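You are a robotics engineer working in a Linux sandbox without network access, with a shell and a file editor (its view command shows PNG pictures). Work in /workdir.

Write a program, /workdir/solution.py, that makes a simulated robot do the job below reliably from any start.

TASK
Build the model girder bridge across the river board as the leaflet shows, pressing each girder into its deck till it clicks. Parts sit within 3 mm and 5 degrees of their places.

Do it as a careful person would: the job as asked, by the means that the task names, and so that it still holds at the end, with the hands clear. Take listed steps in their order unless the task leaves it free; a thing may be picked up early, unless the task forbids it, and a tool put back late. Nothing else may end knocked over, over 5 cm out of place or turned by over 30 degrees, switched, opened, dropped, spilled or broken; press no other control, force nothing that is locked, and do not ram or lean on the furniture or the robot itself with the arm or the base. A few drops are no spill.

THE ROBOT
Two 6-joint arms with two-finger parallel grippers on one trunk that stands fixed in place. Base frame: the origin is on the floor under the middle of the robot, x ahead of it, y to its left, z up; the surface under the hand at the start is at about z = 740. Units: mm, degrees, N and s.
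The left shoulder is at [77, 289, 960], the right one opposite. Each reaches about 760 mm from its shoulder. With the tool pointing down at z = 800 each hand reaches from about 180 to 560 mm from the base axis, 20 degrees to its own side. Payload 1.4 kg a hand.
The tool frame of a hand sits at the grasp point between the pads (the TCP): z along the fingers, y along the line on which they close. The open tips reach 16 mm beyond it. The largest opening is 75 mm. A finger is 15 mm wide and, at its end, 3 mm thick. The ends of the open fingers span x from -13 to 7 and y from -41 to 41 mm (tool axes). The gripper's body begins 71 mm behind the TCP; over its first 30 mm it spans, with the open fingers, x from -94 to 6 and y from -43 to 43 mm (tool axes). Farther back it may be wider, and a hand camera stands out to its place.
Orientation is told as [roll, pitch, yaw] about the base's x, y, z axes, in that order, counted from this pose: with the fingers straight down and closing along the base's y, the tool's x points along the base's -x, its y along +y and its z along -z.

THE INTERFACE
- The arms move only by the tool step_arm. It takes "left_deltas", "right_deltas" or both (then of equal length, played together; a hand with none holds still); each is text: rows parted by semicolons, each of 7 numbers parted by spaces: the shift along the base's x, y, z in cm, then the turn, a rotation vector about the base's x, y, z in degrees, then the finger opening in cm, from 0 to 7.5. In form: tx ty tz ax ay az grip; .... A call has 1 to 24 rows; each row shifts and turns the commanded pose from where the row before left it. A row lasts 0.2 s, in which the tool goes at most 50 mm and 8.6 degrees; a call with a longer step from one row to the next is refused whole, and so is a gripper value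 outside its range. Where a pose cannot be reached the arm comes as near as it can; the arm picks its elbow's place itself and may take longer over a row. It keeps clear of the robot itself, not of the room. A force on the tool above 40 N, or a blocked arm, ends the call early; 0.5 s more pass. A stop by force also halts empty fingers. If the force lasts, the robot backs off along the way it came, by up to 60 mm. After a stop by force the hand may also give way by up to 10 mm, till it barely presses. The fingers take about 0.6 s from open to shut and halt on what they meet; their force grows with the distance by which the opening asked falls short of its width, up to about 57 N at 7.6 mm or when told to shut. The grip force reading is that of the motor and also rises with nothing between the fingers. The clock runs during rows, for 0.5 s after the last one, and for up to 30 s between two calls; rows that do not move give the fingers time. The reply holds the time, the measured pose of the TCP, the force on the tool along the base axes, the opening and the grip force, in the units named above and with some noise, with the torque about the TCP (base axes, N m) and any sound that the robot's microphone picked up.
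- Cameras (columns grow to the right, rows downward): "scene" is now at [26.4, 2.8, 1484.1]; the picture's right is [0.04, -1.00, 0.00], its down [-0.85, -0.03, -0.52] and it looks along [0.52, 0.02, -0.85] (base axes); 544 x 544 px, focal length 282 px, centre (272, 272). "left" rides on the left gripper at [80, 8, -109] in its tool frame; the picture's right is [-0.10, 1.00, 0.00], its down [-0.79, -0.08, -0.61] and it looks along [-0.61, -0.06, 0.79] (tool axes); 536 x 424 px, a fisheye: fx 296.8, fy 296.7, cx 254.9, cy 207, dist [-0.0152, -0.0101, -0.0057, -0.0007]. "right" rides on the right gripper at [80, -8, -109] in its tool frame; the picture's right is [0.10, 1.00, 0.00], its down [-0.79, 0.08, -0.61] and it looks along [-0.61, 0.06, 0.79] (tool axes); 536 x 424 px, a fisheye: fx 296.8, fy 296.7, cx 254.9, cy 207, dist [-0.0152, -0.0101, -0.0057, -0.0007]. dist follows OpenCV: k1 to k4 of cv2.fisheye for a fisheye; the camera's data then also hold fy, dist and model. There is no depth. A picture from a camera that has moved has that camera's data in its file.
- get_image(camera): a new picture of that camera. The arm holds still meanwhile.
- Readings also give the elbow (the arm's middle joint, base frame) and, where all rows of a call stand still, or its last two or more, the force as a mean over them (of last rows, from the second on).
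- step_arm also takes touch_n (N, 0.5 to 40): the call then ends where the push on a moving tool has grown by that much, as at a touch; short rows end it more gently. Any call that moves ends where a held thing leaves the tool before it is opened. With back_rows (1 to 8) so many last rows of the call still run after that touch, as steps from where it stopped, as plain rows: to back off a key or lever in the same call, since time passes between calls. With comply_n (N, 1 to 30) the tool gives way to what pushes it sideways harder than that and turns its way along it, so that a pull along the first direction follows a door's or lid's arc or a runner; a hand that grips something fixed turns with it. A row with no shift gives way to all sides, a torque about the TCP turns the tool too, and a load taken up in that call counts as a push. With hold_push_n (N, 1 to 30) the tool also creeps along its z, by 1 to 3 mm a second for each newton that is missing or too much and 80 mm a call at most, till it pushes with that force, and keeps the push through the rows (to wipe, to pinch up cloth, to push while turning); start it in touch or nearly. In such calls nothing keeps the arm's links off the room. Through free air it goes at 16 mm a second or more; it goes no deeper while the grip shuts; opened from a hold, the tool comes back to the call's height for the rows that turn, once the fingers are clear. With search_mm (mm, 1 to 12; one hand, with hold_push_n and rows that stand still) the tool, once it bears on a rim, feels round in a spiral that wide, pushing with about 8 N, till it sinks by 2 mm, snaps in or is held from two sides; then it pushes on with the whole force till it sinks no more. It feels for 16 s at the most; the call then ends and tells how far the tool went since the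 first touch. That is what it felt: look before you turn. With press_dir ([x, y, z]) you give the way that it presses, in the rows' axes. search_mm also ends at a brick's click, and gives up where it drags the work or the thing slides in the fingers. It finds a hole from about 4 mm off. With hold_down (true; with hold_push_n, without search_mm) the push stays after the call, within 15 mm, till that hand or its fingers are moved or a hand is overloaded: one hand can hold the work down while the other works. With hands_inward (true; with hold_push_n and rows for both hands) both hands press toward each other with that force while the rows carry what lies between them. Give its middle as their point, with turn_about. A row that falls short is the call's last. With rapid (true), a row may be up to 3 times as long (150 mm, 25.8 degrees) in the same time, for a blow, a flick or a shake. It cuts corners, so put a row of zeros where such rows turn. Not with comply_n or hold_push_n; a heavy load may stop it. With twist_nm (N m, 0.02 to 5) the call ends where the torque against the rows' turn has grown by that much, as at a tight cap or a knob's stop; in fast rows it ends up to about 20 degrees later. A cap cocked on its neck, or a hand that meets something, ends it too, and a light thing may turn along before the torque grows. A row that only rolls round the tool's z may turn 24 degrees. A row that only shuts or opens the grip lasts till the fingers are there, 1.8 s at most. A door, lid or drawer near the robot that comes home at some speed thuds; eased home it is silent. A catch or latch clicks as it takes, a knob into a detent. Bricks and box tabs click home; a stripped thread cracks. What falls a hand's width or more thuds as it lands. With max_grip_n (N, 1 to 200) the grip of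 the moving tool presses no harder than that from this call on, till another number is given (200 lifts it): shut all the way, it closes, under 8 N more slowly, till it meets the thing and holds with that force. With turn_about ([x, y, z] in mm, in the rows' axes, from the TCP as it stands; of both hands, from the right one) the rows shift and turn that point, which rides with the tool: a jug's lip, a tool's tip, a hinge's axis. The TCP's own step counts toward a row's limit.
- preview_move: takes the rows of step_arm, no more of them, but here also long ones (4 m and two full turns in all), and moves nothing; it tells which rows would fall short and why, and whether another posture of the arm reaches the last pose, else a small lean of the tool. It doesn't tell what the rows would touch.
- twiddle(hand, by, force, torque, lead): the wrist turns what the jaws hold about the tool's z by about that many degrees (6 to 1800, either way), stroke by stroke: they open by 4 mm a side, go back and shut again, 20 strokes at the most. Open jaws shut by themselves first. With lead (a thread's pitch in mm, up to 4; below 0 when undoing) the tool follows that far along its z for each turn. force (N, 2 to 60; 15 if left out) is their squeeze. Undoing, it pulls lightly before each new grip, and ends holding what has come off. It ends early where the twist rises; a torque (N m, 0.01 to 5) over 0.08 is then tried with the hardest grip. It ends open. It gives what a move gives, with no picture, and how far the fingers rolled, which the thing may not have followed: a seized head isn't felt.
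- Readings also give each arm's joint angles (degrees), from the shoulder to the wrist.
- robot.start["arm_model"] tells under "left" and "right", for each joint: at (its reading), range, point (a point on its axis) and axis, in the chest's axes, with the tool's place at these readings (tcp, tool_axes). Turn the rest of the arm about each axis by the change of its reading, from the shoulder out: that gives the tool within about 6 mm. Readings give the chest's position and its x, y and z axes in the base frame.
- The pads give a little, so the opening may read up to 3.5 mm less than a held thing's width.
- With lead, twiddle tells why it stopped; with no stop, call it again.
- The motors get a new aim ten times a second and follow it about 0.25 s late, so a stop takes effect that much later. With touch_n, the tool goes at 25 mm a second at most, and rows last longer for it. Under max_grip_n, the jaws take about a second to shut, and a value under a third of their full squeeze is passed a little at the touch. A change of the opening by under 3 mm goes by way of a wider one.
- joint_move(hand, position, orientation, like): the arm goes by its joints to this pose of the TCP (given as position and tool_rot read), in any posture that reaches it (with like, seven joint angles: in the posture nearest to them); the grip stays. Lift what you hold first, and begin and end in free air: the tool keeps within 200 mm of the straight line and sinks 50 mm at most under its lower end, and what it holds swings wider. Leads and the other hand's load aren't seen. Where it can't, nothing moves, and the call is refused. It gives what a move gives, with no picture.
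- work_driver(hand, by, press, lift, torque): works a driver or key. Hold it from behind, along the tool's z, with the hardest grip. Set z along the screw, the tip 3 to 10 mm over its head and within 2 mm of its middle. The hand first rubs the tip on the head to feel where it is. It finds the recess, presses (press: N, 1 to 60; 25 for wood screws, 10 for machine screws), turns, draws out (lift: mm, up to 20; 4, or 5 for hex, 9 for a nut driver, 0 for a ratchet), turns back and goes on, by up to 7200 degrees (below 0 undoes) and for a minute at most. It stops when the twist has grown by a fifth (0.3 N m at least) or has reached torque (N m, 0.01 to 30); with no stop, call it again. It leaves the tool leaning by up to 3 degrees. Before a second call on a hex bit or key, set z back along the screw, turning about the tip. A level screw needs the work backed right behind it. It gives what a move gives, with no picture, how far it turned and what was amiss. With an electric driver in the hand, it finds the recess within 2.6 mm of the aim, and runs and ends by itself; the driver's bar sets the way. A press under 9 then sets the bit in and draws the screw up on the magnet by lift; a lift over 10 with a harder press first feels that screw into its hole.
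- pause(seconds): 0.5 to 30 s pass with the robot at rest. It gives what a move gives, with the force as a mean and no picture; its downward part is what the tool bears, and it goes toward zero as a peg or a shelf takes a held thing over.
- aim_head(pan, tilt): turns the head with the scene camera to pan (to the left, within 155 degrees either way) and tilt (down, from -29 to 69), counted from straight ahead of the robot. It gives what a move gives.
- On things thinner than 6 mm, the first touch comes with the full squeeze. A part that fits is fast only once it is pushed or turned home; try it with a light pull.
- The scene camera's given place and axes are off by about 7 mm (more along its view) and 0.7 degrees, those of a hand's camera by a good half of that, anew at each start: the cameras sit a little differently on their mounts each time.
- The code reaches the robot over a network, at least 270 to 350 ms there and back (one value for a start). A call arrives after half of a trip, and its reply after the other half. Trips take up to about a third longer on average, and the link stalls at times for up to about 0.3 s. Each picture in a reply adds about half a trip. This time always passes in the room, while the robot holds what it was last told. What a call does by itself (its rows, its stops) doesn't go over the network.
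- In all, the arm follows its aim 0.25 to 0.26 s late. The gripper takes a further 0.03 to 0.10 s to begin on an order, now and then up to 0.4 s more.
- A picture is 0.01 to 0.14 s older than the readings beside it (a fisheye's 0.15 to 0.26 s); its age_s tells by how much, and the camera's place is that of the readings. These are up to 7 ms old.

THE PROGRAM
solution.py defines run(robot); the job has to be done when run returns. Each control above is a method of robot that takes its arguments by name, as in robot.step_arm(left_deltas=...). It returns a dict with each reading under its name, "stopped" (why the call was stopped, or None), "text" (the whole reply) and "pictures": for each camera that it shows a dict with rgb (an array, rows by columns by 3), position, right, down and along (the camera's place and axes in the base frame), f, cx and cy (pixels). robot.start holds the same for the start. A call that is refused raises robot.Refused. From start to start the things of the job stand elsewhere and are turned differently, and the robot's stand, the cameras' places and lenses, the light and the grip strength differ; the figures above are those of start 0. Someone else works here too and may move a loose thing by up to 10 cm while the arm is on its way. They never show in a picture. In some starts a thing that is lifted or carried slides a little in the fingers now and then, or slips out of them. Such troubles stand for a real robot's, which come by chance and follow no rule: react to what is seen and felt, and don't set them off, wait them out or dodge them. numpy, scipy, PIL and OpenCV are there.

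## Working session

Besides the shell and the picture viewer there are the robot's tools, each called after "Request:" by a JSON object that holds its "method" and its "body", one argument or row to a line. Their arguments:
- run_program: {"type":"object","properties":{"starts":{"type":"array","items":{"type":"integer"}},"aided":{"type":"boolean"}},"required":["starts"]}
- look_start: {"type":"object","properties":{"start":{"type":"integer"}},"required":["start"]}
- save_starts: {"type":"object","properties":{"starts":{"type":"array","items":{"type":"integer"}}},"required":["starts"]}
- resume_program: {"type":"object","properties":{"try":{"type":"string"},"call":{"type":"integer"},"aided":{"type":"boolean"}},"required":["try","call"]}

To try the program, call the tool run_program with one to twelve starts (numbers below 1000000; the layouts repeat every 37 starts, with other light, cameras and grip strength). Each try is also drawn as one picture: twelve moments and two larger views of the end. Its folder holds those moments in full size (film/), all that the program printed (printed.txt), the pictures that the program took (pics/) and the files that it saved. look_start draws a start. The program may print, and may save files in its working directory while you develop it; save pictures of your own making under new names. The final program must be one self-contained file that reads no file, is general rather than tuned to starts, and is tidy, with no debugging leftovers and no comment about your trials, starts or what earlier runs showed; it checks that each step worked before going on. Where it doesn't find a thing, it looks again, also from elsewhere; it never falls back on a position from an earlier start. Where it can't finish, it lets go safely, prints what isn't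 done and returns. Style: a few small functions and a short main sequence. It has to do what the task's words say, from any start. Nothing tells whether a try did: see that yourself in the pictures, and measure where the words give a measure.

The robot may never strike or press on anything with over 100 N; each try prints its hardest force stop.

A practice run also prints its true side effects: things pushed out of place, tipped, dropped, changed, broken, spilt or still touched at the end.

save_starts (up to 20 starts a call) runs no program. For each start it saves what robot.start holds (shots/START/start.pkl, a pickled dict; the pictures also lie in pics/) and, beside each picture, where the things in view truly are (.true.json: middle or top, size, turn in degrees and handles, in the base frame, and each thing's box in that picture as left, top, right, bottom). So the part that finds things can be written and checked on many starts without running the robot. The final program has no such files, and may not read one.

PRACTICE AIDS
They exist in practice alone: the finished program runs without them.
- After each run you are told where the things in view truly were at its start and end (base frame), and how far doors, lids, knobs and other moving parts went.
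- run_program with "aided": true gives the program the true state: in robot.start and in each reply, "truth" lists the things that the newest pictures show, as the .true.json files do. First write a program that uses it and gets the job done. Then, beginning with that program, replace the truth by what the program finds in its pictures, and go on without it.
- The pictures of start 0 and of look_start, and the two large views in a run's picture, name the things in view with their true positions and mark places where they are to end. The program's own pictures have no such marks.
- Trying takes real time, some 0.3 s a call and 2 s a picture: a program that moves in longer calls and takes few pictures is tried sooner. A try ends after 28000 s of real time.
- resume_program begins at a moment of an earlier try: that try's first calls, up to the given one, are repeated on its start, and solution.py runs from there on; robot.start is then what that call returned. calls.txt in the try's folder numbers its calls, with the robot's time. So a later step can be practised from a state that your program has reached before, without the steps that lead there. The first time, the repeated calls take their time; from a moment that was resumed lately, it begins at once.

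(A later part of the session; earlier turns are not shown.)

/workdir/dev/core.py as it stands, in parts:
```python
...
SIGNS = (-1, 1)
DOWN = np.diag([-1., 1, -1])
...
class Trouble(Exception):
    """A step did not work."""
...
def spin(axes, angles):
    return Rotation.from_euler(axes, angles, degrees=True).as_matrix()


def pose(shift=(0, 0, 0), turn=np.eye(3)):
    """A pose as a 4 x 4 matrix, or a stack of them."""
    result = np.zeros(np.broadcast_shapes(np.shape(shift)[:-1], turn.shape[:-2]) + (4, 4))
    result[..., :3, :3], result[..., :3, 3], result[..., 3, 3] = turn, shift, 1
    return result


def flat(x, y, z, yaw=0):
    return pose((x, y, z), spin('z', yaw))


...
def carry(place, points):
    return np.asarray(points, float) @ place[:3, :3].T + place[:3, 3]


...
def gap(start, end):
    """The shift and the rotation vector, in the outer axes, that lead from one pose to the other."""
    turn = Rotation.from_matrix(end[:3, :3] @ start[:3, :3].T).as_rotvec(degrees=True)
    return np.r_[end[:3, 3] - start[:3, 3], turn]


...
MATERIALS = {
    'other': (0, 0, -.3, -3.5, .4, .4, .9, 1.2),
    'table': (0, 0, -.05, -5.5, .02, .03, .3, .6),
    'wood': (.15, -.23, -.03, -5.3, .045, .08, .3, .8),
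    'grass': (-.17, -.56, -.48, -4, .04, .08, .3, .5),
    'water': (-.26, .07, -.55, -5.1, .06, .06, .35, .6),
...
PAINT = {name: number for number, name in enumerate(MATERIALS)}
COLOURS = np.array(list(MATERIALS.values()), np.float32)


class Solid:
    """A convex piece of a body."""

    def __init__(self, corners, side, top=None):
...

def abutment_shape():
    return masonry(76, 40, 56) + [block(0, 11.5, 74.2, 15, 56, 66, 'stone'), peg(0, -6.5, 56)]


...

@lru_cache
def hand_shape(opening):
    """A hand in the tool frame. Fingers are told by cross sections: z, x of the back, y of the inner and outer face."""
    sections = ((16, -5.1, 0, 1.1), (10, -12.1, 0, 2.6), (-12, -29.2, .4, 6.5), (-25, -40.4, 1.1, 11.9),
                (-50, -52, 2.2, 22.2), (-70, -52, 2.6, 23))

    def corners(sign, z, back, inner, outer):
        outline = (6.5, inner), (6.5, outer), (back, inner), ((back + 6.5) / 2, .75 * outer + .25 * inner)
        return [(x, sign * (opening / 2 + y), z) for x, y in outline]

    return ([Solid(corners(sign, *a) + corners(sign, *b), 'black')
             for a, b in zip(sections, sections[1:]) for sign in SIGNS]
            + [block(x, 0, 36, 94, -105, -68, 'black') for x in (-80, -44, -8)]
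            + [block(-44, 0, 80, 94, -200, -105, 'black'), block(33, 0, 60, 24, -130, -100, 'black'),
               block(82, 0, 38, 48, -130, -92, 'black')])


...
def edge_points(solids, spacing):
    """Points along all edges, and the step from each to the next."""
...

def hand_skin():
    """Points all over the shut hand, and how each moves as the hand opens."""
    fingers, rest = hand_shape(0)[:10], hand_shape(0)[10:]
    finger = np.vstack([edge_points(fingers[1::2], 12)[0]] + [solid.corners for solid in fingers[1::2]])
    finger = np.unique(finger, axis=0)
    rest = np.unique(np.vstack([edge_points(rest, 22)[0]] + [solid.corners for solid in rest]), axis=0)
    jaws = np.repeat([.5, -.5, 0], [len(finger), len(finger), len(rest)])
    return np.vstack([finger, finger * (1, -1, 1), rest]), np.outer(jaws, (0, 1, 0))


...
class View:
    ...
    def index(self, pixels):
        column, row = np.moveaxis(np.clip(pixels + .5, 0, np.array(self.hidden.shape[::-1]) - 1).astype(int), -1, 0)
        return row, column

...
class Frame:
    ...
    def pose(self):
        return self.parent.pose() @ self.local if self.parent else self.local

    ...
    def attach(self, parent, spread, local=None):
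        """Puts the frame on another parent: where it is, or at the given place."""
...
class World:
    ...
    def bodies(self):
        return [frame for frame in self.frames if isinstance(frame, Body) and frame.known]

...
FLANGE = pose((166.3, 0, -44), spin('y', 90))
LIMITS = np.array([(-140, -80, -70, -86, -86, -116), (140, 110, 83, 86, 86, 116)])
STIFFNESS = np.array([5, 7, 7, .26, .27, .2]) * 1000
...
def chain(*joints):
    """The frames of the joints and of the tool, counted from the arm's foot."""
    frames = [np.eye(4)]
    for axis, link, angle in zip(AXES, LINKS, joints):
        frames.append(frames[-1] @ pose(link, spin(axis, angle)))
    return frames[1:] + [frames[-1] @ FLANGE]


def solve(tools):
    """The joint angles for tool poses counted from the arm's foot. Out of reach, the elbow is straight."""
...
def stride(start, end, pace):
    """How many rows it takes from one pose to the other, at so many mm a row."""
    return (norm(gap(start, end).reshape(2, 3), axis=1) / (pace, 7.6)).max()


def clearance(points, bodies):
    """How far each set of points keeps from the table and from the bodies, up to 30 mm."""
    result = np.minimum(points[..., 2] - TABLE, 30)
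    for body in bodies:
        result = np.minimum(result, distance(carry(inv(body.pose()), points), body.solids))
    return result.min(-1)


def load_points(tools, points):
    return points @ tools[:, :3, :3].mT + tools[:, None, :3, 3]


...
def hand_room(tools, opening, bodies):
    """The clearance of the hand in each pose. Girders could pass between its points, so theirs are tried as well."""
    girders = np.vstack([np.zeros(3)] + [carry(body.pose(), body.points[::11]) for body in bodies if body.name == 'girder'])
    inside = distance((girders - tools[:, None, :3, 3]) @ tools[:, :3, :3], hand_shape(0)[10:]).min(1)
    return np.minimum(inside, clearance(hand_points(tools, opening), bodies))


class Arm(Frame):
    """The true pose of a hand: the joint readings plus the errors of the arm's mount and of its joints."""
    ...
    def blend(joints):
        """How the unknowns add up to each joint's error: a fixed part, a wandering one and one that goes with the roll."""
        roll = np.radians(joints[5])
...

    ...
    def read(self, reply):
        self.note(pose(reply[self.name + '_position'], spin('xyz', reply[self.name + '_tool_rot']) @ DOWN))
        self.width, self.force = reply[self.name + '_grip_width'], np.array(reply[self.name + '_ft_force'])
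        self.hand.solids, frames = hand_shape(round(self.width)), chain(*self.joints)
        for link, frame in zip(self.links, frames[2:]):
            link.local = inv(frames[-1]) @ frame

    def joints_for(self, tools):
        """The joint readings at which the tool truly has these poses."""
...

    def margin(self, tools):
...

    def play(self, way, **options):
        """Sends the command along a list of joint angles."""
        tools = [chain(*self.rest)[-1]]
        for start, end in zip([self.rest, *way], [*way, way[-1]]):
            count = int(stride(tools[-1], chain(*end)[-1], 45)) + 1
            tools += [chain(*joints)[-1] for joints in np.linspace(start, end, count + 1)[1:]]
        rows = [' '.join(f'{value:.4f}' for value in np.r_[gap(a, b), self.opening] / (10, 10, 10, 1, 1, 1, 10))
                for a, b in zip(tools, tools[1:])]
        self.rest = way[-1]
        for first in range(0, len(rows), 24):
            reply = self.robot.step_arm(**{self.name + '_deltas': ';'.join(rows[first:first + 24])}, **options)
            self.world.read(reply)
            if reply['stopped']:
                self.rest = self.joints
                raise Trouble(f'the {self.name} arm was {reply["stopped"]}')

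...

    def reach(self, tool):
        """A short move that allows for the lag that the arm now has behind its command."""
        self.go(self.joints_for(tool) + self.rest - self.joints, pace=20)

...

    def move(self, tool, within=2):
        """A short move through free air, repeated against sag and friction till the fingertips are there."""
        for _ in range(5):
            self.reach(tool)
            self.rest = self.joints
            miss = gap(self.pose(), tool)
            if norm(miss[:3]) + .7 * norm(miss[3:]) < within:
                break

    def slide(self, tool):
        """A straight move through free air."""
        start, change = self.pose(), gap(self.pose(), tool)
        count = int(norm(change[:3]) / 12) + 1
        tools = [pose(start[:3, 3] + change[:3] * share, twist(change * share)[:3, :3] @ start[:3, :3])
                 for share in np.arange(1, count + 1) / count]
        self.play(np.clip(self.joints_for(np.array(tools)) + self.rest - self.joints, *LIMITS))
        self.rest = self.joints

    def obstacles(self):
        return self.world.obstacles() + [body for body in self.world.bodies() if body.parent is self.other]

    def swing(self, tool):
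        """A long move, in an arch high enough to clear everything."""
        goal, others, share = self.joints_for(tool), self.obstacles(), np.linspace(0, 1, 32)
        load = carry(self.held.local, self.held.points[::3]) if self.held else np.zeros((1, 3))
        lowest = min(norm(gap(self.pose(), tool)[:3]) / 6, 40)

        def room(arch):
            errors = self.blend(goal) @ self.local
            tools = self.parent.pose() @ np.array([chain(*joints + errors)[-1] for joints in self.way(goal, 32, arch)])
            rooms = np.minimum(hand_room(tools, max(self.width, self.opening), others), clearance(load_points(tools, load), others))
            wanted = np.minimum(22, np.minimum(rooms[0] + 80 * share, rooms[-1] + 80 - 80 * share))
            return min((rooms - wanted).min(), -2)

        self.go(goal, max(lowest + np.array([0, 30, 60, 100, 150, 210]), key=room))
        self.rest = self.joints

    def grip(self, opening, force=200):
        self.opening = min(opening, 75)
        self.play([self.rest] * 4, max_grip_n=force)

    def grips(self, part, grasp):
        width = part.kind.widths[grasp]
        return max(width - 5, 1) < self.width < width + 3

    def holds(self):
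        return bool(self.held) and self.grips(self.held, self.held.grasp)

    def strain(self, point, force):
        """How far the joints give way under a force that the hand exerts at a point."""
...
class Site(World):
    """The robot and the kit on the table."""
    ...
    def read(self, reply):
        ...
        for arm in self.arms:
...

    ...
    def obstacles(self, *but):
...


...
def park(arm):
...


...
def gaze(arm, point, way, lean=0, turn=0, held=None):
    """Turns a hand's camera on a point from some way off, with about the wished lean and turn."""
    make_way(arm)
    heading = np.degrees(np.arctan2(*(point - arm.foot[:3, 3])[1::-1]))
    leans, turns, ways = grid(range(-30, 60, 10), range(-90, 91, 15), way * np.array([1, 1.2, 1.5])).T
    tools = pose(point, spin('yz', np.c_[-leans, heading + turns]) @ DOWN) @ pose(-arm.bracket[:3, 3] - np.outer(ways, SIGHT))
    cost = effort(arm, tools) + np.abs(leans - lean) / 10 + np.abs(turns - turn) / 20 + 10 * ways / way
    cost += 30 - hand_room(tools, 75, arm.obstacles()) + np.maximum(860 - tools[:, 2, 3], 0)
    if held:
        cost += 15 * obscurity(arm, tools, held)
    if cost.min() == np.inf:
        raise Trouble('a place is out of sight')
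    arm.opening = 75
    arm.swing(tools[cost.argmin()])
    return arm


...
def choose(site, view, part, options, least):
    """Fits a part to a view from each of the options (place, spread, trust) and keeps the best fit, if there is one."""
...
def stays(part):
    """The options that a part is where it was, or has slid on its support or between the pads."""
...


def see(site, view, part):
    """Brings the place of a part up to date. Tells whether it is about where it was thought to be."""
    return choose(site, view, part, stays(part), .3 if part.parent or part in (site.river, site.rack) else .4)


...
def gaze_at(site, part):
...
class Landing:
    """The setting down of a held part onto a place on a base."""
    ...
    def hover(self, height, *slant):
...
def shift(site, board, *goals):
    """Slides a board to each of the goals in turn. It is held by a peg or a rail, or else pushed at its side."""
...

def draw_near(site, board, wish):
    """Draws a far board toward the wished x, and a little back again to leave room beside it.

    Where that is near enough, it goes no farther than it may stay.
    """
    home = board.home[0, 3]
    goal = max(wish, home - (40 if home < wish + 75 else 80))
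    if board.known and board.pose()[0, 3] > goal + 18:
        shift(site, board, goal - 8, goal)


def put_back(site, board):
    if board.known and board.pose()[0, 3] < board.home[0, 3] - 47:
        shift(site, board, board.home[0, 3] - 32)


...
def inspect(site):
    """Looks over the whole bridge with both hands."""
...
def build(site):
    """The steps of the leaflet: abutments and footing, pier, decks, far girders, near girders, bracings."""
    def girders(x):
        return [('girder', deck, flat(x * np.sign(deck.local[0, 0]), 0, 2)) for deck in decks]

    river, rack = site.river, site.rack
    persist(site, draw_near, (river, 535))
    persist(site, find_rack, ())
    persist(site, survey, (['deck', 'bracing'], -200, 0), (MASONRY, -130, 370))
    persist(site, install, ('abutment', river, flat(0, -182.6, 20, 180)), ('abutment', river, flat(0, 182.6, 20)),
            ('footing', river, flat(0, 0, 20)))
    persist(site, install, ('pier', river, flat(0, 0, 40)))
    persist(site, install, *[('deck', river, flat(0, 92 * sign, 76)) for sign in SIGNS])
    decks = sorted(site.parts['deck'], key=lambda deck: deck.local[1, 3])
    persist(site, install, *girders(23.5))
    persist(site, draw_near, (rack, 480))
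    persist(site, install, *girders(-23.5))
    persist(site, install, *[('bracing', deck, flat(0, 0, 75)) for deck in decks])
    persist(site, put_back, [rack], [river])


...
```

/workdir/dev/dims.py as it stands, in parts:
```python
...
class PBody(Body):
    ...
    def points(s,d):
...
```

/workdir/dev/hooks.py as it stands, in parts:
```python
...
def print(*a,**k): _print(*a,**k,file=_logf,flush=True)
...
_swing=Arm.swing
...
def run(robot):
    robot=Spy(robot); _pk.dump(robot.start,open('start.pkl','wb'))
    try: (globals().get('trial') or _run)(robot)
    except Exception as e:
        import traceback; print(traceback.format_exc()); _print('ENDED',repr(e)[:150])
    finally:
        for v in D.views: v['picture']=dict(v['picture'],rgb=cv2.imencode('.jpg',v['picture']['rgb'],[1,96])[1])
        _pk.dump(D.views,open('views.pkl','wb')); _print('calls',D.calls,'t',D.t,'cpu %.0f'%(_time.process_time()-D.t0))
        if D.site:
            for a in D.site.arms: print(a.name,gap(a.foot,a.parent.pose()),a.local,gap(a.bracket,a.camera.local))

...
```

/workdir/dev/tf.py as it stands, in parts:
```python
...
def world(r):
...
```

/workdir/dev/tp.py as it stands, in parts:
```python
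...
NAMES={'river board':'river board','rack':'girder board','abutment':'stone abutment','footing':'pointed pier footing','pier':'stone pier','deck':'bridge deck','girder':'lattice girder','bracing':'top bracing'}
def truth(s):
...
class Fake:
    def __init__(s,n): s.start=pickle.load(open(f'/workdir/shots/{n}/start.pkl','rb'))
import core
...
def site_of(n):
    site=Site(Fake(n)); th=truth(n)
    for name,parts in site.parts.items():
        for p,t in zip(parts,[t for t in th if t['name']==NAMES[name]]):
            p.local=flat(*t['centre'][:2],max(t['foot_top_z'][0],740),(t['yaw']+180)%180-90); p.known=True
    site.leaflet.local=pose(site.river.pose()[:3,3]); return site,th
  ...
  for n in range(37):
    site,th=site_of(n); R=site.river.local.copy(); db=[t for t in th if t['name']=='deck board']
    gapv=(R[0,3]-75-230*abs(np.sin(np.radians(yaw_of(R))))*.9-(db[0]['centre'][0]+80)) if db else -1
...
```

```bash
cd /workdir && cp -r src dev/src_023 && python - <<'EOF'
import re
def sub(f,a,b):
    s=open(f).read(); assert s.count(a)==1,(f,a,s.count(a)); open(f,'w').write(s.replace(a,b))
f='src/50_arms.py'
sub(f,"LIMITS = np.array([(-140, -80, -70, -86, -86, -116), (140, 110, 83, 86, 86, 116)])","LIMITS = np.array([(-140, -80, -58, -83, -83, -113), (140, 110, 83, 83, 83, 113)])")
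s=open(f).read()
a=s.index("    def play(self, way, **options):"); b=s.index("    def reach(self, tool):")
s=s[:a]+'''    def rows(self, tools):
        rows = [np.r_[gap(a, b), self.opening] / (10, 10, 10, 1, 1, 1, 10) for a, b in zip(tools, tools[1:])]
        return {self.name + '_deltas': ';'.join(' '.join(f'{value:.4f}' for value in row) for row in rows)}

    def play(self, way, **options):
        """Sends the command along a list of joint angles."""
        tools = [chain(*self.rest)[-1]]
        for start, end in zip([self.rest, *way], [*way, way[-1]]):
            count = int(stride(tools[-1], chain(*end)[-1], 45)) + 1
            tools += [chain(*joints)[-1] for joints in np.linspace(start, end, count + 1)[1:]]
        self.rest = way[-1]
        for first in range(0, len(tools) - 1, 24):
            reply = self.robot.step_arm(**self.rows(tools[first:first + 25]), **options)
            self.world.read(reply)
            if reply['stopped'] or 'out of reach' in reply['text']:
                self.rest = self.joints
                raise Trouble(f'the {self.name} arm was {reply["stopped"] or "sent out of reach"}')

    def way(self, goal, count, arch=0):
        """Joint angles that ease from the present command to the goal. The hand rises on the way and keeps off the body."""
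        phase = np.pi * np.arange(count + 1)[:, None] / count
        tools = np.array([chain(*joints)[-1] for joints in self.rest + (goal - self.rest) * (1 - np.cos(phase)) / 2])
        tools[:, 0, 3] = np.maximum(tools[:, 0, 3], tools[[0, -1], 0, 3].min())
        return np.clip(solve(pose(np.sin(phase) * (0, 0, arch)) @ tools)[1:], *LIMITS)

    def go(self, goal, arch=0, pace=40):
        goal = np.clip(goal, *LIMITS)
        tools = [chain(*joints)[-1] for joints in self.way(goal, 20, arch)]
        self.play(self.way(goal, int(21 * max(stride(a, b, pace) for a, b in zip(tools, tools[1:]))) + 1, arch))

'''+s[b:]
a=s.index("    def move(self, tool, within=2):"); b=s.index("    def slide(self, tool):")
s=s[:a]+'''    def move(self, tool, within=2):
        """A short move through free air, repeated against sag and friction till the fingertips are there."""
        for _ in range(4):
            self.reach(tool)
            if norm(self.force) * np.cos(np.radians(self.joints[2] - 14)) > 16:
                raise Trouble(f'the {self.name} hand bears on something')
            miss = gap(self.pose(), tool)
            if norm(miss[:3]) + .7 * norm(miss[3:]) < within:
                break
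        self.rest = self.joints

'''+s[b:]
a=s.index("    def obstacles(self):"); b=s.index("    def grip(self, opening")
s=s[:a]+'''    def obstacles(self):
        return self.world.obstacles() + [body for body in self.world.bodies() if body.parent is self.other]

    def lack(self, way):
        """By how much the hand and its load come nearer to things along a way than they should."""
        others, share, errors = self.obstacles(), np.linspace(0, 1, len(way)), self.blend(way[-1]) @ self.local
        load = carry(self.held.local, self.held.points[::3]) if self.held else np.zeros((1, 3))
        tools = self.parent.pose() @ np.array([chain(*joints + errors)[-1] for joints in way])
        rooms = np.minimum(hand_room(tools, max(self.width, self.opening), others), clearance(load_points(tools, load), others))
        wanted = np.minimum(22, np.minimum(rooms[0] + 80 * share, rooms[-1] + 80 - 80 * share))
        return max((wanted - rooms).max(), 2)

    def passes(self, way):
        """Asks the robot whether it could follow a way."""
        tools = [chain(*joints)[-1] for joints in [self.rest, *way]]
        return 'fall short' not in self.robot.preview_move(**self.rows(tools))['text']

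    def swing(self, *tools):
        """A long move to the first of the poses that can be reached, in an arch high enough to clear everything."""
        for tool in tools:
            goal = np.clip(self.joints_for(tool), *LIMITS)
            arches = min(norm(gap(self.pose(), tool)[:3]) / 6, 40) + np.array([0, 30, 60, 100, 150, 210])
            lacks = np.array([self.lack(self.way(goal, 32, arch)) for arch in arches])
            for arch in arches[np.argsort(lacks, kind='stable')][:(lacks < max(lacks.min() + 3, 14)).sum()]:
                if self.passes(self.way(goal, 24, arch)):
                    self.go(goal, arch)
                    self.rest = self.joints
                    return
        raise Trouble(f'the {self.name} arm finds no way')

'''+s[b:]
open(f,'w').write(s)

f='src/20_shapes.py'
s=open(f).read()
a=s.index("@lru_cache\ndef hand_shape"); b=s.index("    def corners(sign, z, back")
s=s[:a]+'''@lru_cache
def hand_shape(opening):
    """A hand in the tool frame: ten pieces of fingers, then the body and the camera."""
'''+s[b:]
s=s.replace("for a, b in zip(sections, sections[1:]) for sign in SIGNS]","for a, b in zip(FINGER, FINGER[1:]) for sign in SIGNS]")
s=s.replace("COLOURS = np.array(list(MATERIALS.values()), np.float32)\n","""COLOURS = np.array(list(MATERIALS.values()), np.float32)

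# Cross sections of a finger in the tool frame: z, x of its back, y of its inner and of its outer face.
FINGER = np.array([(16, -5.1, 0, 1.1), (10, -12.1, 0, 2.6), (-12, -29.2, .4, 6.5), (-25, -40.4, 1.1, 11.9),
                   (-50, -52, 2.2, 22.2), (-70, -52, 2.6, 23)])
""")
a=s.index("def hand_skin():"); b=s.index("    rest = np.unique(np.vstack([edge_points(rest, 22)")
s=s[:a]+'''def hand_skin():
    """Points all over the shut hand, with fingers as thick at the back as in front, and how each moves as it opens."""
    sections = np.vstack([FINGER, (FINGER[2:] + FINGER[1:-1]) / 2])
    finger = np.array([(x, y, z) for z, back, inner, outer in sections
                       for x in np.linspace(back, 6.5, 2 - int(back / 13)) for y in (inner, max(outer, 3))])
    rest = hand_shape(0)[10:]
'''+s[b:]
open(f,'w').write(s)

f='src/65_seeing.py'
sub(f,"""    arm.swing(tools[cost.argmin()])
""","""    arm.swing(*tools[np.argsort(cost)[:min((cost < np.inf).sum(), 12):3]])
""")
sub(f,"    return choose(site, view, part, stays(part), .3 if part.parent or part in (site.river, site.rack) else .4)","    return choose(site, view, part, stays(part), .3 if part.parent or part in (site.river, site.rack) else .35)")
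f='src/85_boards.py'
s=open(f).read()
a=s.index("def draw_near("); b=s.index("def put_back(")
s=s[:a]+'''def draw_near(site, board, wish, limit):
    """Draws a far board toward the wished x, and a little back again to leave room beside it.

    It goes no farther from its place than it may stay, unless it would then lie beyond the limit.
    """
    goal = np.clip(board.home[0, 3] - 40, wish, limit)
    if board.known and board.pose()[0, 3] > goal + 12:
        shift(site, board, goal - 13, goal)


'''+s[b:]
open(f,'w').write(s)
f='src/90_job.py'
sub(f,"(river, 535))","(river, 535, 560))")
sub(f,"(rack, 480))","(rack, 480, 500))")
EOF
sed -n '/^def hand_skin/,/^HAND_SKIN/p' src/20_shapes.py
cat > dev/dry.py <<'EOF'
"""Kinematic dry run of the whole program on a layout: perfect arm, perfect sight."""
from tp import *
import core,os
class Bot:
    class Refused(Exception): pass
    def __init__(s,n):
        s.start=pickle.load(open(f'/workdir/shots/{n}/start.pkl','rb')); s.calls=0; s.nrows=0
        s.P={a:pose(s.start[a+'_position'],spin('xyz',s.start[a+'_tool_rot'])@DOWN) for a in('left','right')}; s.w={'left':75,'right':75}
    def reply(s):
        r={'text':'','stopped':None}
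        for a,P in s.P.items():
            r[a+'_position']=P[:3,3]; r[a+'_tool_rot']=Rotation.from_matrix(P[:3,:3]@DOWN).as_euler('xyz',degrees=True); r[a+'_grip_width']=s.w[a]; r[a+'_ft_force']=[0,0,0]
        return r
    def preview_move(s,**k): return {'text':''}
    def aim_head(s,**k): pass
    def step_arm(s,**k):
        a='left' if 'left_deltas' in k else 'right'; s.calls+=1
        rows=np.array([r.split() for r in k[a+'_deltas'].split(';')],float); assert len(rows)<=24
        for r in rows:
            assert norm(r[:3])<=5 and norm(r[3:6])<=8.6,r
            s.P[a]=pose(s.P[a][:3,3]+10*r[:3],Rotation.from_rotvec(r[3:6],degrees=True).as_matrix()@s.P[a][:3,:3]); s.nrows+=1
        s.w[a]=10*r[6] or s.shut[a]
        return s.reply()
    shut={}
def say(*a): OUT.append(' '.join(str(x) for x in a))
def dry(n,dx=0):
    global OUT; OUT=[]; t0=time.process_time()
    bot=Bot(n); site=Site(bot); th=truth(n); true={}
    for name,parts in site.parts.items():
        for p,t in zip(parts,[t for t in th if t['name']==NAMES[name]]):
            true[p]=flat(*t['centre'][:2],max(t['foot_top_z'][0],740),(t['yaw']+180)%180-90)
            if name=='abutment': true[p]=flat(*t['centre'][:2],max(t['foot_top_z'][0],740),t['yaw']+90)
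    db=[t for t in th if t['name']=='deck board']; edge=[db[0]['centre'][0]+80 if db else 0]
    river=site.river; river.local=true[river]; river.known=True; river.home=river.pose(); site.leaflet.local=pose(river.pose()[:3,3])
    core.look=lambda arm:None; core.see=lambda *a:True
    def find(site,view,part,middle,radius):
        if part.known: return True
        if part in true: part.attach(None,0,true[part]); return True
    core.find=find
    def search(site,parts):
        for p in parts:
            if not p.known:
                if p not in true: say('unseen',p.name); true[p]=flat(river.home[0,3]-100,river.home[1,3]+560,740)
                p.known=find(site,None,p,0,0); gaze_at(site,p)
    core.search=search
    def cheapest(site,part,costs):
        arm,g=_cheapest(site,part,costs); bot.shut[arm.name]=part.kind.widths[g]; say(part.name[:3],arm.name[0].upper()+'%.0f'%costs.min()); return arm,g
    core.cheapest=cheapest
    def drag(site,arm,board,goal):
        d=goal-board.pose()[0,3]; tool=pose((d,0,0))@arm.pose(); m=arm.margin(tool); arm.slide(tool); board.local=pose((d,0,0))@board.local; say('drag%+.0f'%d+('(margin %.0f!)'%m if m<2 else ''))
        if board is river and goal-75<edge[0]:
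            for p in site.parts['deck']+site.parts['bracing']:
                if p in true: true[p]=pose((goal-75-edge[0],0,0))@true[p]
            edge[0]=goal-75
    core.drag=drag
    def settle(s,attempt):
        s.hover(s.depth+1.5); s.arm.move(s.tool(0)); s.part.clicked=s.part.name=='girder'
        m=gap(s.arm.pose(),s.tool(0))
        if norm(m)>1: say('SEATMISS',m)
        return True
    Landing.settle=settle
    def swing(s,*tools):
        _swing(s,*tools)
        m=gap(s.pose(),tools[0])
        if norm(m)>2: say('MISS',m)
    Arm.swing=swing
    def passes(s,way):
        l=s.lack(way)
        if l>14: say('LACK%.0f'%l,s.name[0],sys._getframe(3).f_code.co_name)
        return True
    Arm.passes=passes
    core.print=lambda t:say('\n   !!',t)
    try:
        for arm in site.arms: park(arm)
        build(site); inspect(site)
    except Trouble as e: say('\n   FAILED',e)
    print(n,'x%.0f'%river.home[0,3],*OUT,'| rows',bot.nrows,'cpu %.0f'%(time.process_time()-t0),flush=True)
_cheapest=core.cheapest; _swing=Arm.swing
for n in sys.argv[1:]: dry(int(n))
EOF
./build.sh dev && cd dev && export OMP_NUM_THREADS=1 OPENBLAS_NUM_THREADS=1 && (timeout 500 python dry.py 26 9 & timeout 500 python dry.py 4 1; wait)
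```

```text
def hand_skin():
    """Points all over the shut hand, with fingers as thick at the back as in front, and how each moves as it opens."""
    sections = np.vstack([FINGER, (FINGER[2:] + FINGER[1:-1]) / 2])
    finger = np.array([(x, y, z) for z, back, inner, outer in sections
                       for x in np.linspace(back, 6.5, 2 - int(back / 13)) for y in (inner, max(outer, 3))])
    rest = hand_shape(0)[10:]
    rest = np.unique(np.vstack([edge_points(rest, 22)[0]] + [solid.corners for solid in rest]), axis=0)
    jaws = np.repeat([.5, -.5, 0], [len(finger), len(finger), len(rest)])
    return np.vstack([finger, finger * (1, -1, 1), rest]), np.outer(jaws, (0, 1, 0))


HAND_SKIN, HAND_JAWS = hand_skin()
26 x584 riv L3 drag-53 drag+13 abu L3 abu L15 abu L2 foo L3 pie L1 dec L4 dec L6 gir R8 gir R36 gir L23 rac R1 drag-53 drag+13 gir R4 gir R30 gir L8 bra L4 bra L7 | rows 2179 cpu 36
4 x452 abu L10 abu R0 abu L4 LACK33 l approach foo L9 LACK19 l approach pie L0 LACK24 l guide dec R1 dec L1 gir R1 gir R4 LACK29 r approach gir R1 gir R1 bra R13 bra L13 | rows 2013 cpu 38
1 x635 riv L9 drag-88 drag+13 abu L16 abu R0 abu L0 foo L7 pie L6 dec R18 dec L3 dec L7 gir R18 gir L4 gir R21 gir L2 rac R2 drag-77 drag+13 gir R8 gir R80 gir L30 gir R14 gir L0 bra L44 bra L9 rac R1 drag+32 riv L6 drag+43 | rows 2883 cpu 39
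9 x647 riv R8 drag-100 drag+13 abu L16 abu R0 abu L0 foo L16 pie R3 dec R4 dec L9 gir R9 LACK23 r approach gir R38 gir L18 LACK39 l guide rac R2 drag-73 drag+13 gir R4 
   !! Trying again: the girder cannot be reached. 
   !! Trying again: the girder cannot be reached. 
   !! Trying again: the girder cannot be reached. 
   !! Trying again: the girder cannot be reached. 
   !! Trying again: the girder cannot be reached. 
   !! Trying again: the girder cannot be reached. 
   !! Trying again: the girder cannot be reached. 
   !! Trying again: the girder cannot be reached. 
   !! Trying again: the girder cannot be reached. 
   !! Trying again: the girder cannot be reached. 
   !! Trying again: the girder cannot be reached. 
   !! Trying again: the girder cannot be reached. 
   FAILED the girder cannot be reached | rows 1797 cpu 54
```

```bash
cd /workdir
cat > dev/all.sh <<'EOF'
#!/bin/bash
cd /workdir/dev; export OMP_NUM_THREADS=1 OPENBLAS_NUM_THREADS=1
L=${@:-$(seq 0 36)}; i=0; A=; B=
for n in $L; do if [ $((i%2)) = 0 ]; then A="$A $n"; else B="$B $n"; fi; i=$((i+1)); done
python dry.py $A > dry_a.txt 2>&1 & python dry.py $B > dry_b.txt 2>&1; wait
cat dry_a.txt dry_b.txt | uniq > dry.txt; cat dry.txt
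EOF
chmod +x dev/all.sh; dev/all.sh 0 2 3 5 6 7 8 10 11 12 13 14 15 16 17 18 19 20 21 22 23 24 25 27
```

```text
0 x565 riv L5 drag-43 drag+13 abu L14 abu R2 abu L20 abu L0 foo L3 pie L2 dec R4 dec L2 gir R2 gir R19 gir L5 rac R1 drag-51 drag+13 gir R1 gir R17 gir L4 bra R8 bra L10 | rows 2434 cpu 36
3 x579 riv R4 drag-53 drag+13 abu L15 abu R0 abu L17 abu L0 foo L15 pie R8 dec R2 dec R10 gir R5 gir R15 gir L2 rac R2 drag-53 drag+13 gir R2 gir R6 LACK15 r approach bra R5 bra L14 | rows 2334 cpu 34
6 x570 riv L3 drag-48 drag+13 abu L7 abu L11 foo L4 pie L0 dec R6 dec L2 gir R4 gir L17 rac R1 drag-53 drag+13 gir R1 gir R22 gir L6 bra L8 bra L9 | rows 2104 cpu 34
8 x597 riv L5 drag-53 drag+13 abu L12 abu R0 abu L5 foo L5 pie L1 dec R5 dec L2 gir L15 gir R28 gir L6 rac R1 drag-53 drag+13 gir R3 gir R18 gir L2 bra R22 bra L5 | rows 2271 cpu 34
11 x594 riv L6 drag-53 drag+13 abu L11 abu R0 abu L17 abu L0 foo L7 pie L14 dec R5 dec L2 gir R4 gir R34 gir L19 LACK39 l guide rac R2 drag-48 drag+13 gir R3 gir R27 gir L4 bra R8 bra L11 | rows 2363 cpu 34
13 x501 abu L10 abu R0 abu L0 foo L3 pie L1 LACK19 l guide LACK23 l approach dec R1 dec L3 gir R1 gir R15 gir L1 gir R1 gir R5 LACK24 r approach bra R3 bra L4 | rows 2119 cpu 36
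15 x483 abu L10 abu R0 abu L16 abu L0 foo L4 pie L1 LACK15 l guide dec R2 dec L1 gir R2 gir L8 gir R1 gir R14 LACK24 r approach bra L5 bra L2 | rows 1964 cpu 37
17 x591 riv R6 drag-53 drag+13 abu L13 abu R1 abu L16 abu L0 foo L8 pie L4 dec R3 dec L5 gir R4 LACK26 r approach gir R16 gir L2 rac R1 drag-53 drag+13 gir R2 LACK17 r approach gir R15 gir L2 bra R9 bra L7 | rows 2470 cpu 34
19 x589 riv R5 drag-53 drag+13 abu L14 abu R2 abu L0 foo L16 pie L8 dec R4 dec R43 gir R14 LACK23 r approach gir R16 gir L2 rac R2 drag-53 drag+13 gir R3 gir R8 LACK22 r approach bra R7 bra L13 | rows 2252 cpu 34
21 x638 riv L9 drag-91 drag+13 abu L12 abu R0 abu L20 abu L0 foo L4 pie L2 
   !! Trying again: the deck cannot be reached. 
   FAILED the deck cannot be reached | rows 879 cpu 27
23 x482 abu L10 abu R0 abu L16 abu L0 foo L3 pie L2 dec R1 dec L1 gir R1 gir R6 LACK24 r approach gir R1 gir R2 bra R3 bra L4 | rows 2118 cpu 36
25 x581 riv L4 drag-53 drag+13 abu L6 LACK32 l approach abu L0 foo L2 pie L1 dec L5 dec L5 gir R6 gir R34 gir L20 rac R1 drag-53 drag+13 gir R2 gir R42 gir L21 LACK34 l guide bra L7 bra L7 | rows 2100 cpu 34
2 x472 abu L0 LACK22 l approach abu L13 LACK18 l guide abu L2 foo L15 foo L3 pie L0 dec L1 dec L1 gir L1 gir L7 LACK17 l approach gir R1 gir R17 gir L2 bra L4 bra L3 | rows 2105 cpu 38
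5 x594 riv R6 drag-53 drag+13 abu L11 abu R1 abu L0 foo L12 pie L7 dec R4 dec L3 gir R3 gir R33 gir L19 LACK40 l guide rac R1 drag-53 drag+13 gir R2 gir R27 gir L5 bra R5 bra L20 | rows 2362 cpu 34
7 x579 riv L5 drag-53 drag+13 abu L14 abu R2 abu L0 foo L3 pie L3 dec R4 dec L3 gir R2 gir R16 gir L2 rac R1 drag-50 drag+13 gir R1 gir R17 gir L3 bra R11 bra L4 | rows 2395 cpu 36
10 x589 riv L5 drag-53 drag+13 abu L14 abu R3 abu L26 LACK17 l approach abu L0 foo L3 pie L2 dec R4 dec L14 gir R4 gir R33 gir L19 LACK15 l guide rac R1 drag-52 drag+13 gir R1 gir R29 gir L6 bra R8 bra L20 | rows 2446 cpu 35
12 x498 abu L11 abu R1 abu L0 foo L3 pie L11 pie L0 dec L1 dec L1 gir L3 gir R20 gir L6 gir R1 gir L14 LACK18 l approach bra L5 bra L3 | rows 2088 cpu 37
14 x583 riv R6 drag-53 drag+13 abu L12 abu R1 abu L13 foo L7 pie L4 dec R2 dec L11 gir R2 gir R32 gir L18 rac R1 drag-49 drag+13 gir R1 gir R21 gir L7 bra R3 bra L20 | rows 2389 cpu 35
16 x584 riv R5 drag-53 drag+13 abu L12 abu R1 abu L26 abu R13 abu L0 foo L10 pie L3 dec R3 dec L4 gir R4 gir R21 gir L2 rac R2 drag-50 drag+13 gir R4 gir R28 LACK18 r hand_over gir L3 bra R6 bra L9 | rows 2459 cpu 37
18 x488 abu L10 abu R0 abu L13 abu L1 foo L17 foo R4 pie L1 dec R1 dec L1 gir R1 gir R5 LACK24 r approach gir R1 gir R2 bra R3 bra L5 | rows 2208 cpu 37
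20 x587 riv L5 drag-53 drag+13 abu L16 abu R0 abu L0 foo L3 pie L2 dec R5 dec L3 gir R9 gir R24 gir L3 rac R2 drag-51 drag+13 gir R5 gir R28 gir L4 bra R12 bra L5 | rows 2270 cpu 36
22 x530 abu L11 abu R0 abu L0 foo L2 pie L1 dec R6 dec L2 gir R5 gir L20 gir R4 gir R24 gir L4 bra R11 bra L4 | rows 1922 cpu 35
24 x626 riv L8 drag-79 drag+13 abu L13 abu R0 abu L20 abu L0 foo L5 pie L3 dec R6 dec L4 gir R4 LACK22 r approach gir R34 gir L19 LACK15 l guide rac R2 drag-82 drag+13 gir R2 gir R28 LACK16 r guide LACK14 r hand_over gir L6 bra R10 bra L14 rac R1 drag+37 riv L6 drag+34 | rows 2610 cpu 35
27 x570 riv R4 drag-48 drag+13 abu L12 abu R1 abu L1 foo L14 LACK26 l approach pie L6 dec R12 
   !! Trying again: the deck cannot be reached. 
   FAILED the deck cannot be reached | rows 956 cpu 29
```

```bash
cd /workdir/dev && cat > t6.py <<'EOF'
from tp import *
for n in range(37):
    th=truth(n); g=lambda name:[(*(int(v) for v in t['centre'][:2]),int((t['yaw']+180)%180-90)) for t in th if t['name']==name]
    print(n,'riv',*g('river board'),'db',*g('deck board'),'decks',*g('bridge deck'),'leaf',*g('bridge leaflet'))
EOF
python t6.py
```

```text
0 riv (565, 21, -1) db (385, 30, 0) decks (428, -78, 0) (428, 138, 0) leaf
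1 riv (635, 35, 6) db (435, 30, 0) decks (478, -78, 0) (478, 138, 0) leaf
2 riv (472, 133, 3) db (285, 130, 0) decks (328, 22, 0) (328, 238, 0) leaf
3 riv (579, -77, -2) db (385, -70, 0) decks (317, -304, -11) (428, 38, 0) leaf
4 riv (452, -23, 1) db (240, -19, -1) decks (282, -127, -1) (284, 89, -1) leaf
5 riv (594, -20, -2) db (385, -20, 0) decks (428, -128, 0) (428, 88, 0) leaf
6 riv (570, 80, 0) db (385, 80, 0) decks (428, -28, 0) (428, 188, 0) leaf
7 riv (579, 24, 1) db (385, 30, 0) decks (428, -78, 0) (428, 138, 0) leaf
8 riv (597, 74, 3) db (385, 77, 1) decks (321, -174, -10) (426, 186, 1) leaf
9 riv (647, -81, -3) db (435, -70, 0) decks (478, -178, 0) (478, 38, 0) leaf
10 riv (589, 32, -4) db (392, 28, 2) decks (439, -78, 2) (431, 137, 2) leaf
11 riv (594, 17, -1) db decks (429, -79, 2) (421, 137, 2) leaf
12 riv (498, 137, 4) db (285, 130, 0) decks (328, 22, 0) (328, 238, 0) leaf
13 riv (501, -14, 0) db (285, -20, 0) decks (328, -128, 0) (267, 263, -28) leaf
14 riv (583, -14, -4) db (391, -22, 1) decks (436, -130, 1) (432, 86, 1) leaf
15 riv (483, 79, 4) db (285, 80, 0) decks (328, -28, 0) (328, 188, 0) leaf
16 riv (584, -23, -1) db (385, -20, 0) decks (306, -287, 4) (428, 88, 0) leaf
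17 riv (591, -12, 0) db (382, -19, -2) decks (421, -166, -3) (429, 87, -2) leaf
18 riv (488, -24, 0) db (303, -21, 4) decks (352, -126, 4) (339, 90, 4) leaf
19 riv (589, -78, 0) db (381, -73, 5) decks (450, -190, 4) (414, 39, 5) leaf
20 riv (587, 40, 2) db (385, 30, 0) decks (428, -78, 0) (428, 138, 0) leaf
21 riv (638, 34, -1) db decks (490, -76, -3) (500, 139, -3) leaf
22 riv (530, 75, 1) db (332, 77, 1) decks (381, -55, -11) (373, 186, 1) leaf
23 riv (482, -33, 1) db (285, -20, 0) decks (328, -128, 0) (328, 88, 0) leaf
24 riv (626, 29, -1) db (435, 30, 0) decks (478, -78, 0) (478, 138, 0) leaf
25 riv (581, 78, -2) db (385, 80, 0) decks (428, -28, 0) (428, 188, 0) leaf
26 riv (584, 139, 1) db (392, 126, 5) decks (445, 22, 5) (425, 237, 5) leaf
27 riv (570, -72, -1) db decks (426, -211, -3) (303, 272, -3) leaf
28 riv (570, 130, 0) db (385, 130, 0) decks (428, 22, 0) (428, 238, 0) leaf
29 riv (600, -6, 0) db (385, -20, 0) decks (355, -270, -7) (432, 114, -13) leaf
30 riv (551, -30, 0) db (335, -20, 0) decks (290, -275, 18) (260, 222, -4) leaf
31 riv (589, 78, -8) db (385, 80, 0) decks (428, -28, 0) (428, 188, 0) leaf
32 riv (600, -66, 3) db (385, -70, 0) decks (428, -178, 0) (358, 177, -32) leaf
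33 riv (564, -19, -1) db (385, -20, 0) decks (326, -260, -20) (428, 88, 0) leaf
34 riv (604, 79, 3) db (407, 81, 2) decks (453, -26, 2) (448, 251, 5) leaf
35 riv (594, -20, -2) db (396, -19, 1) decks (441, -126, 1) (437, 90, 1) leaf
36 riv (531, 134, -1) db decks (385, -22, -9) (378, 238, 0) leaf
```

```bash
cd /workdir/dev && python - <<'EOF'
s=open('dry.py').read()
s=s.replace("edge=[db[0]['centre'][0]+80 if db else 0]","edge=[db[0]['centre'][0]+80 if db else true[site.parts['bracing'][0]][0,3]+123]")
s=s.replace("            edge[0]=goal-75\n","""            edge[0]=goal-75
        if board is river:
            for p in site.parts['deck']:
                if p in true: true[p]=pose((min(0,goal-75-carry(true[p],p.points)[:,0].max()),0,0))@true[p]
""")
s=s.replace("""        if l>14: say('LACK%.0f'%l,s.name[0],sys._getframe(3).f_code.co_name)
""","""        if l>14:
            tools=s.parent.pose()@np.array([chain(*j)[-1] for j in way]); load=carry(s.held.local,s.held.points[::3]) if s.held else np.zeros((1,3))
            R=np.array([[hand_room(tools,max(s.width,s.opening),[b]),clearance(load_points(tools,load),[b])] for b in s.obstacles()]); k=np.unravel_index(R.argmin(),R.shape)
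            say('[LACK%.0f'%l,s.name[0],sys._getframe(3).f_code.co_name,s.obstacles()[k[0]].name,'HL'[k[1]],'room%.0f'%R.min(),'@%d/%d]'%(k[2],len(way)))
""")
open('dry.py','w').write(s)
EOF
./all.sh 4 9 11 13 15 17 19 25 2 5 21 27 | grep -o '^[0-9]* x[0-9]*\|\[LACK[^]]*\]\|FAILED.*\|dec [RL][0-9]*' | tr '\n' ' ' | sed 's/ \([0-9]* x[0-9]\)/\n\1/g'
```

```text
4 x452 [LACK33 l approach leaflet H room-11 @16/24] [LACK19 l approach leaflet H room3 @15/24] [LACK24 l guide leaflet H room-2 @8/24] dec R1 dec L1 [LACK29 r approach leaflet L room-7 @9/24]
11 x594 dec R5 dec L2 [LACK39 l guide hand H room-17 @10/24]
15 x483 [LACK15 l guide leaflet H room7 @4/24] dec R2 dec L1 [LACK24 r approach girder L room-2 @16/24]
19 x589 dec R3 dec L8 [LACK23 r approach deck L room-1 @21/24] [LACK22 r approach girder L room0 @11/24]
2 x472 [LACK22 l approach leaflet H room0 @15/24] [LACK18 l guide leaflet H room4 @14/24] dec L1 dec L1 [LACK17 l approach girder L room5 @9/24]
21 x638 dec R6 dec L3 [LACK20 r approach deck L room2 @21/24] [LACK14 r guide girder H room8 @7/24] [LACK40 l guide hand H room-18 @10/24] [LACK20 r approach girder L room2 @3/24] [LACK22 r guide girder H room-1 @22/24] [LACK16 l guide hand H room6 @14/24]
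9 x647 dec R4 dec L9 [LACK23 r approach deck L room-1 @21/24] [LACK39 l guide hand H room-17 @10/24] FAILED the girder cannot be reached | rows 1797 cpu 52
13 x501 [LACK19 l guide leaflet H room3 @14/24] [LACK23 l approach leaflet H room-1 @9/24] dec R1 dec L3 [LACK24 r approach girder L room-2 @13/24]
17 x591 dec R3 dec L5 [LACK26 r approach abutment L room-4 @12/24] [LACK17 r approach girder L room5 @15/24]
25 x581 [LACK32 l approach leaflet L room-10 @4/24] dec L5 dec L5 [LACK34 l guide link H room-12 @8/24]
5 x594 dec R4 dec L3 [LACK40 l guide hand H room-18 @10/24]
27 x570 [LACK26 l approach abutment L room-4 @9/24] dec R2 dec L6 [LACK16 r approach girder L room6 @8/24] [LACK15 r approach girder L room7 @14/24] 
```

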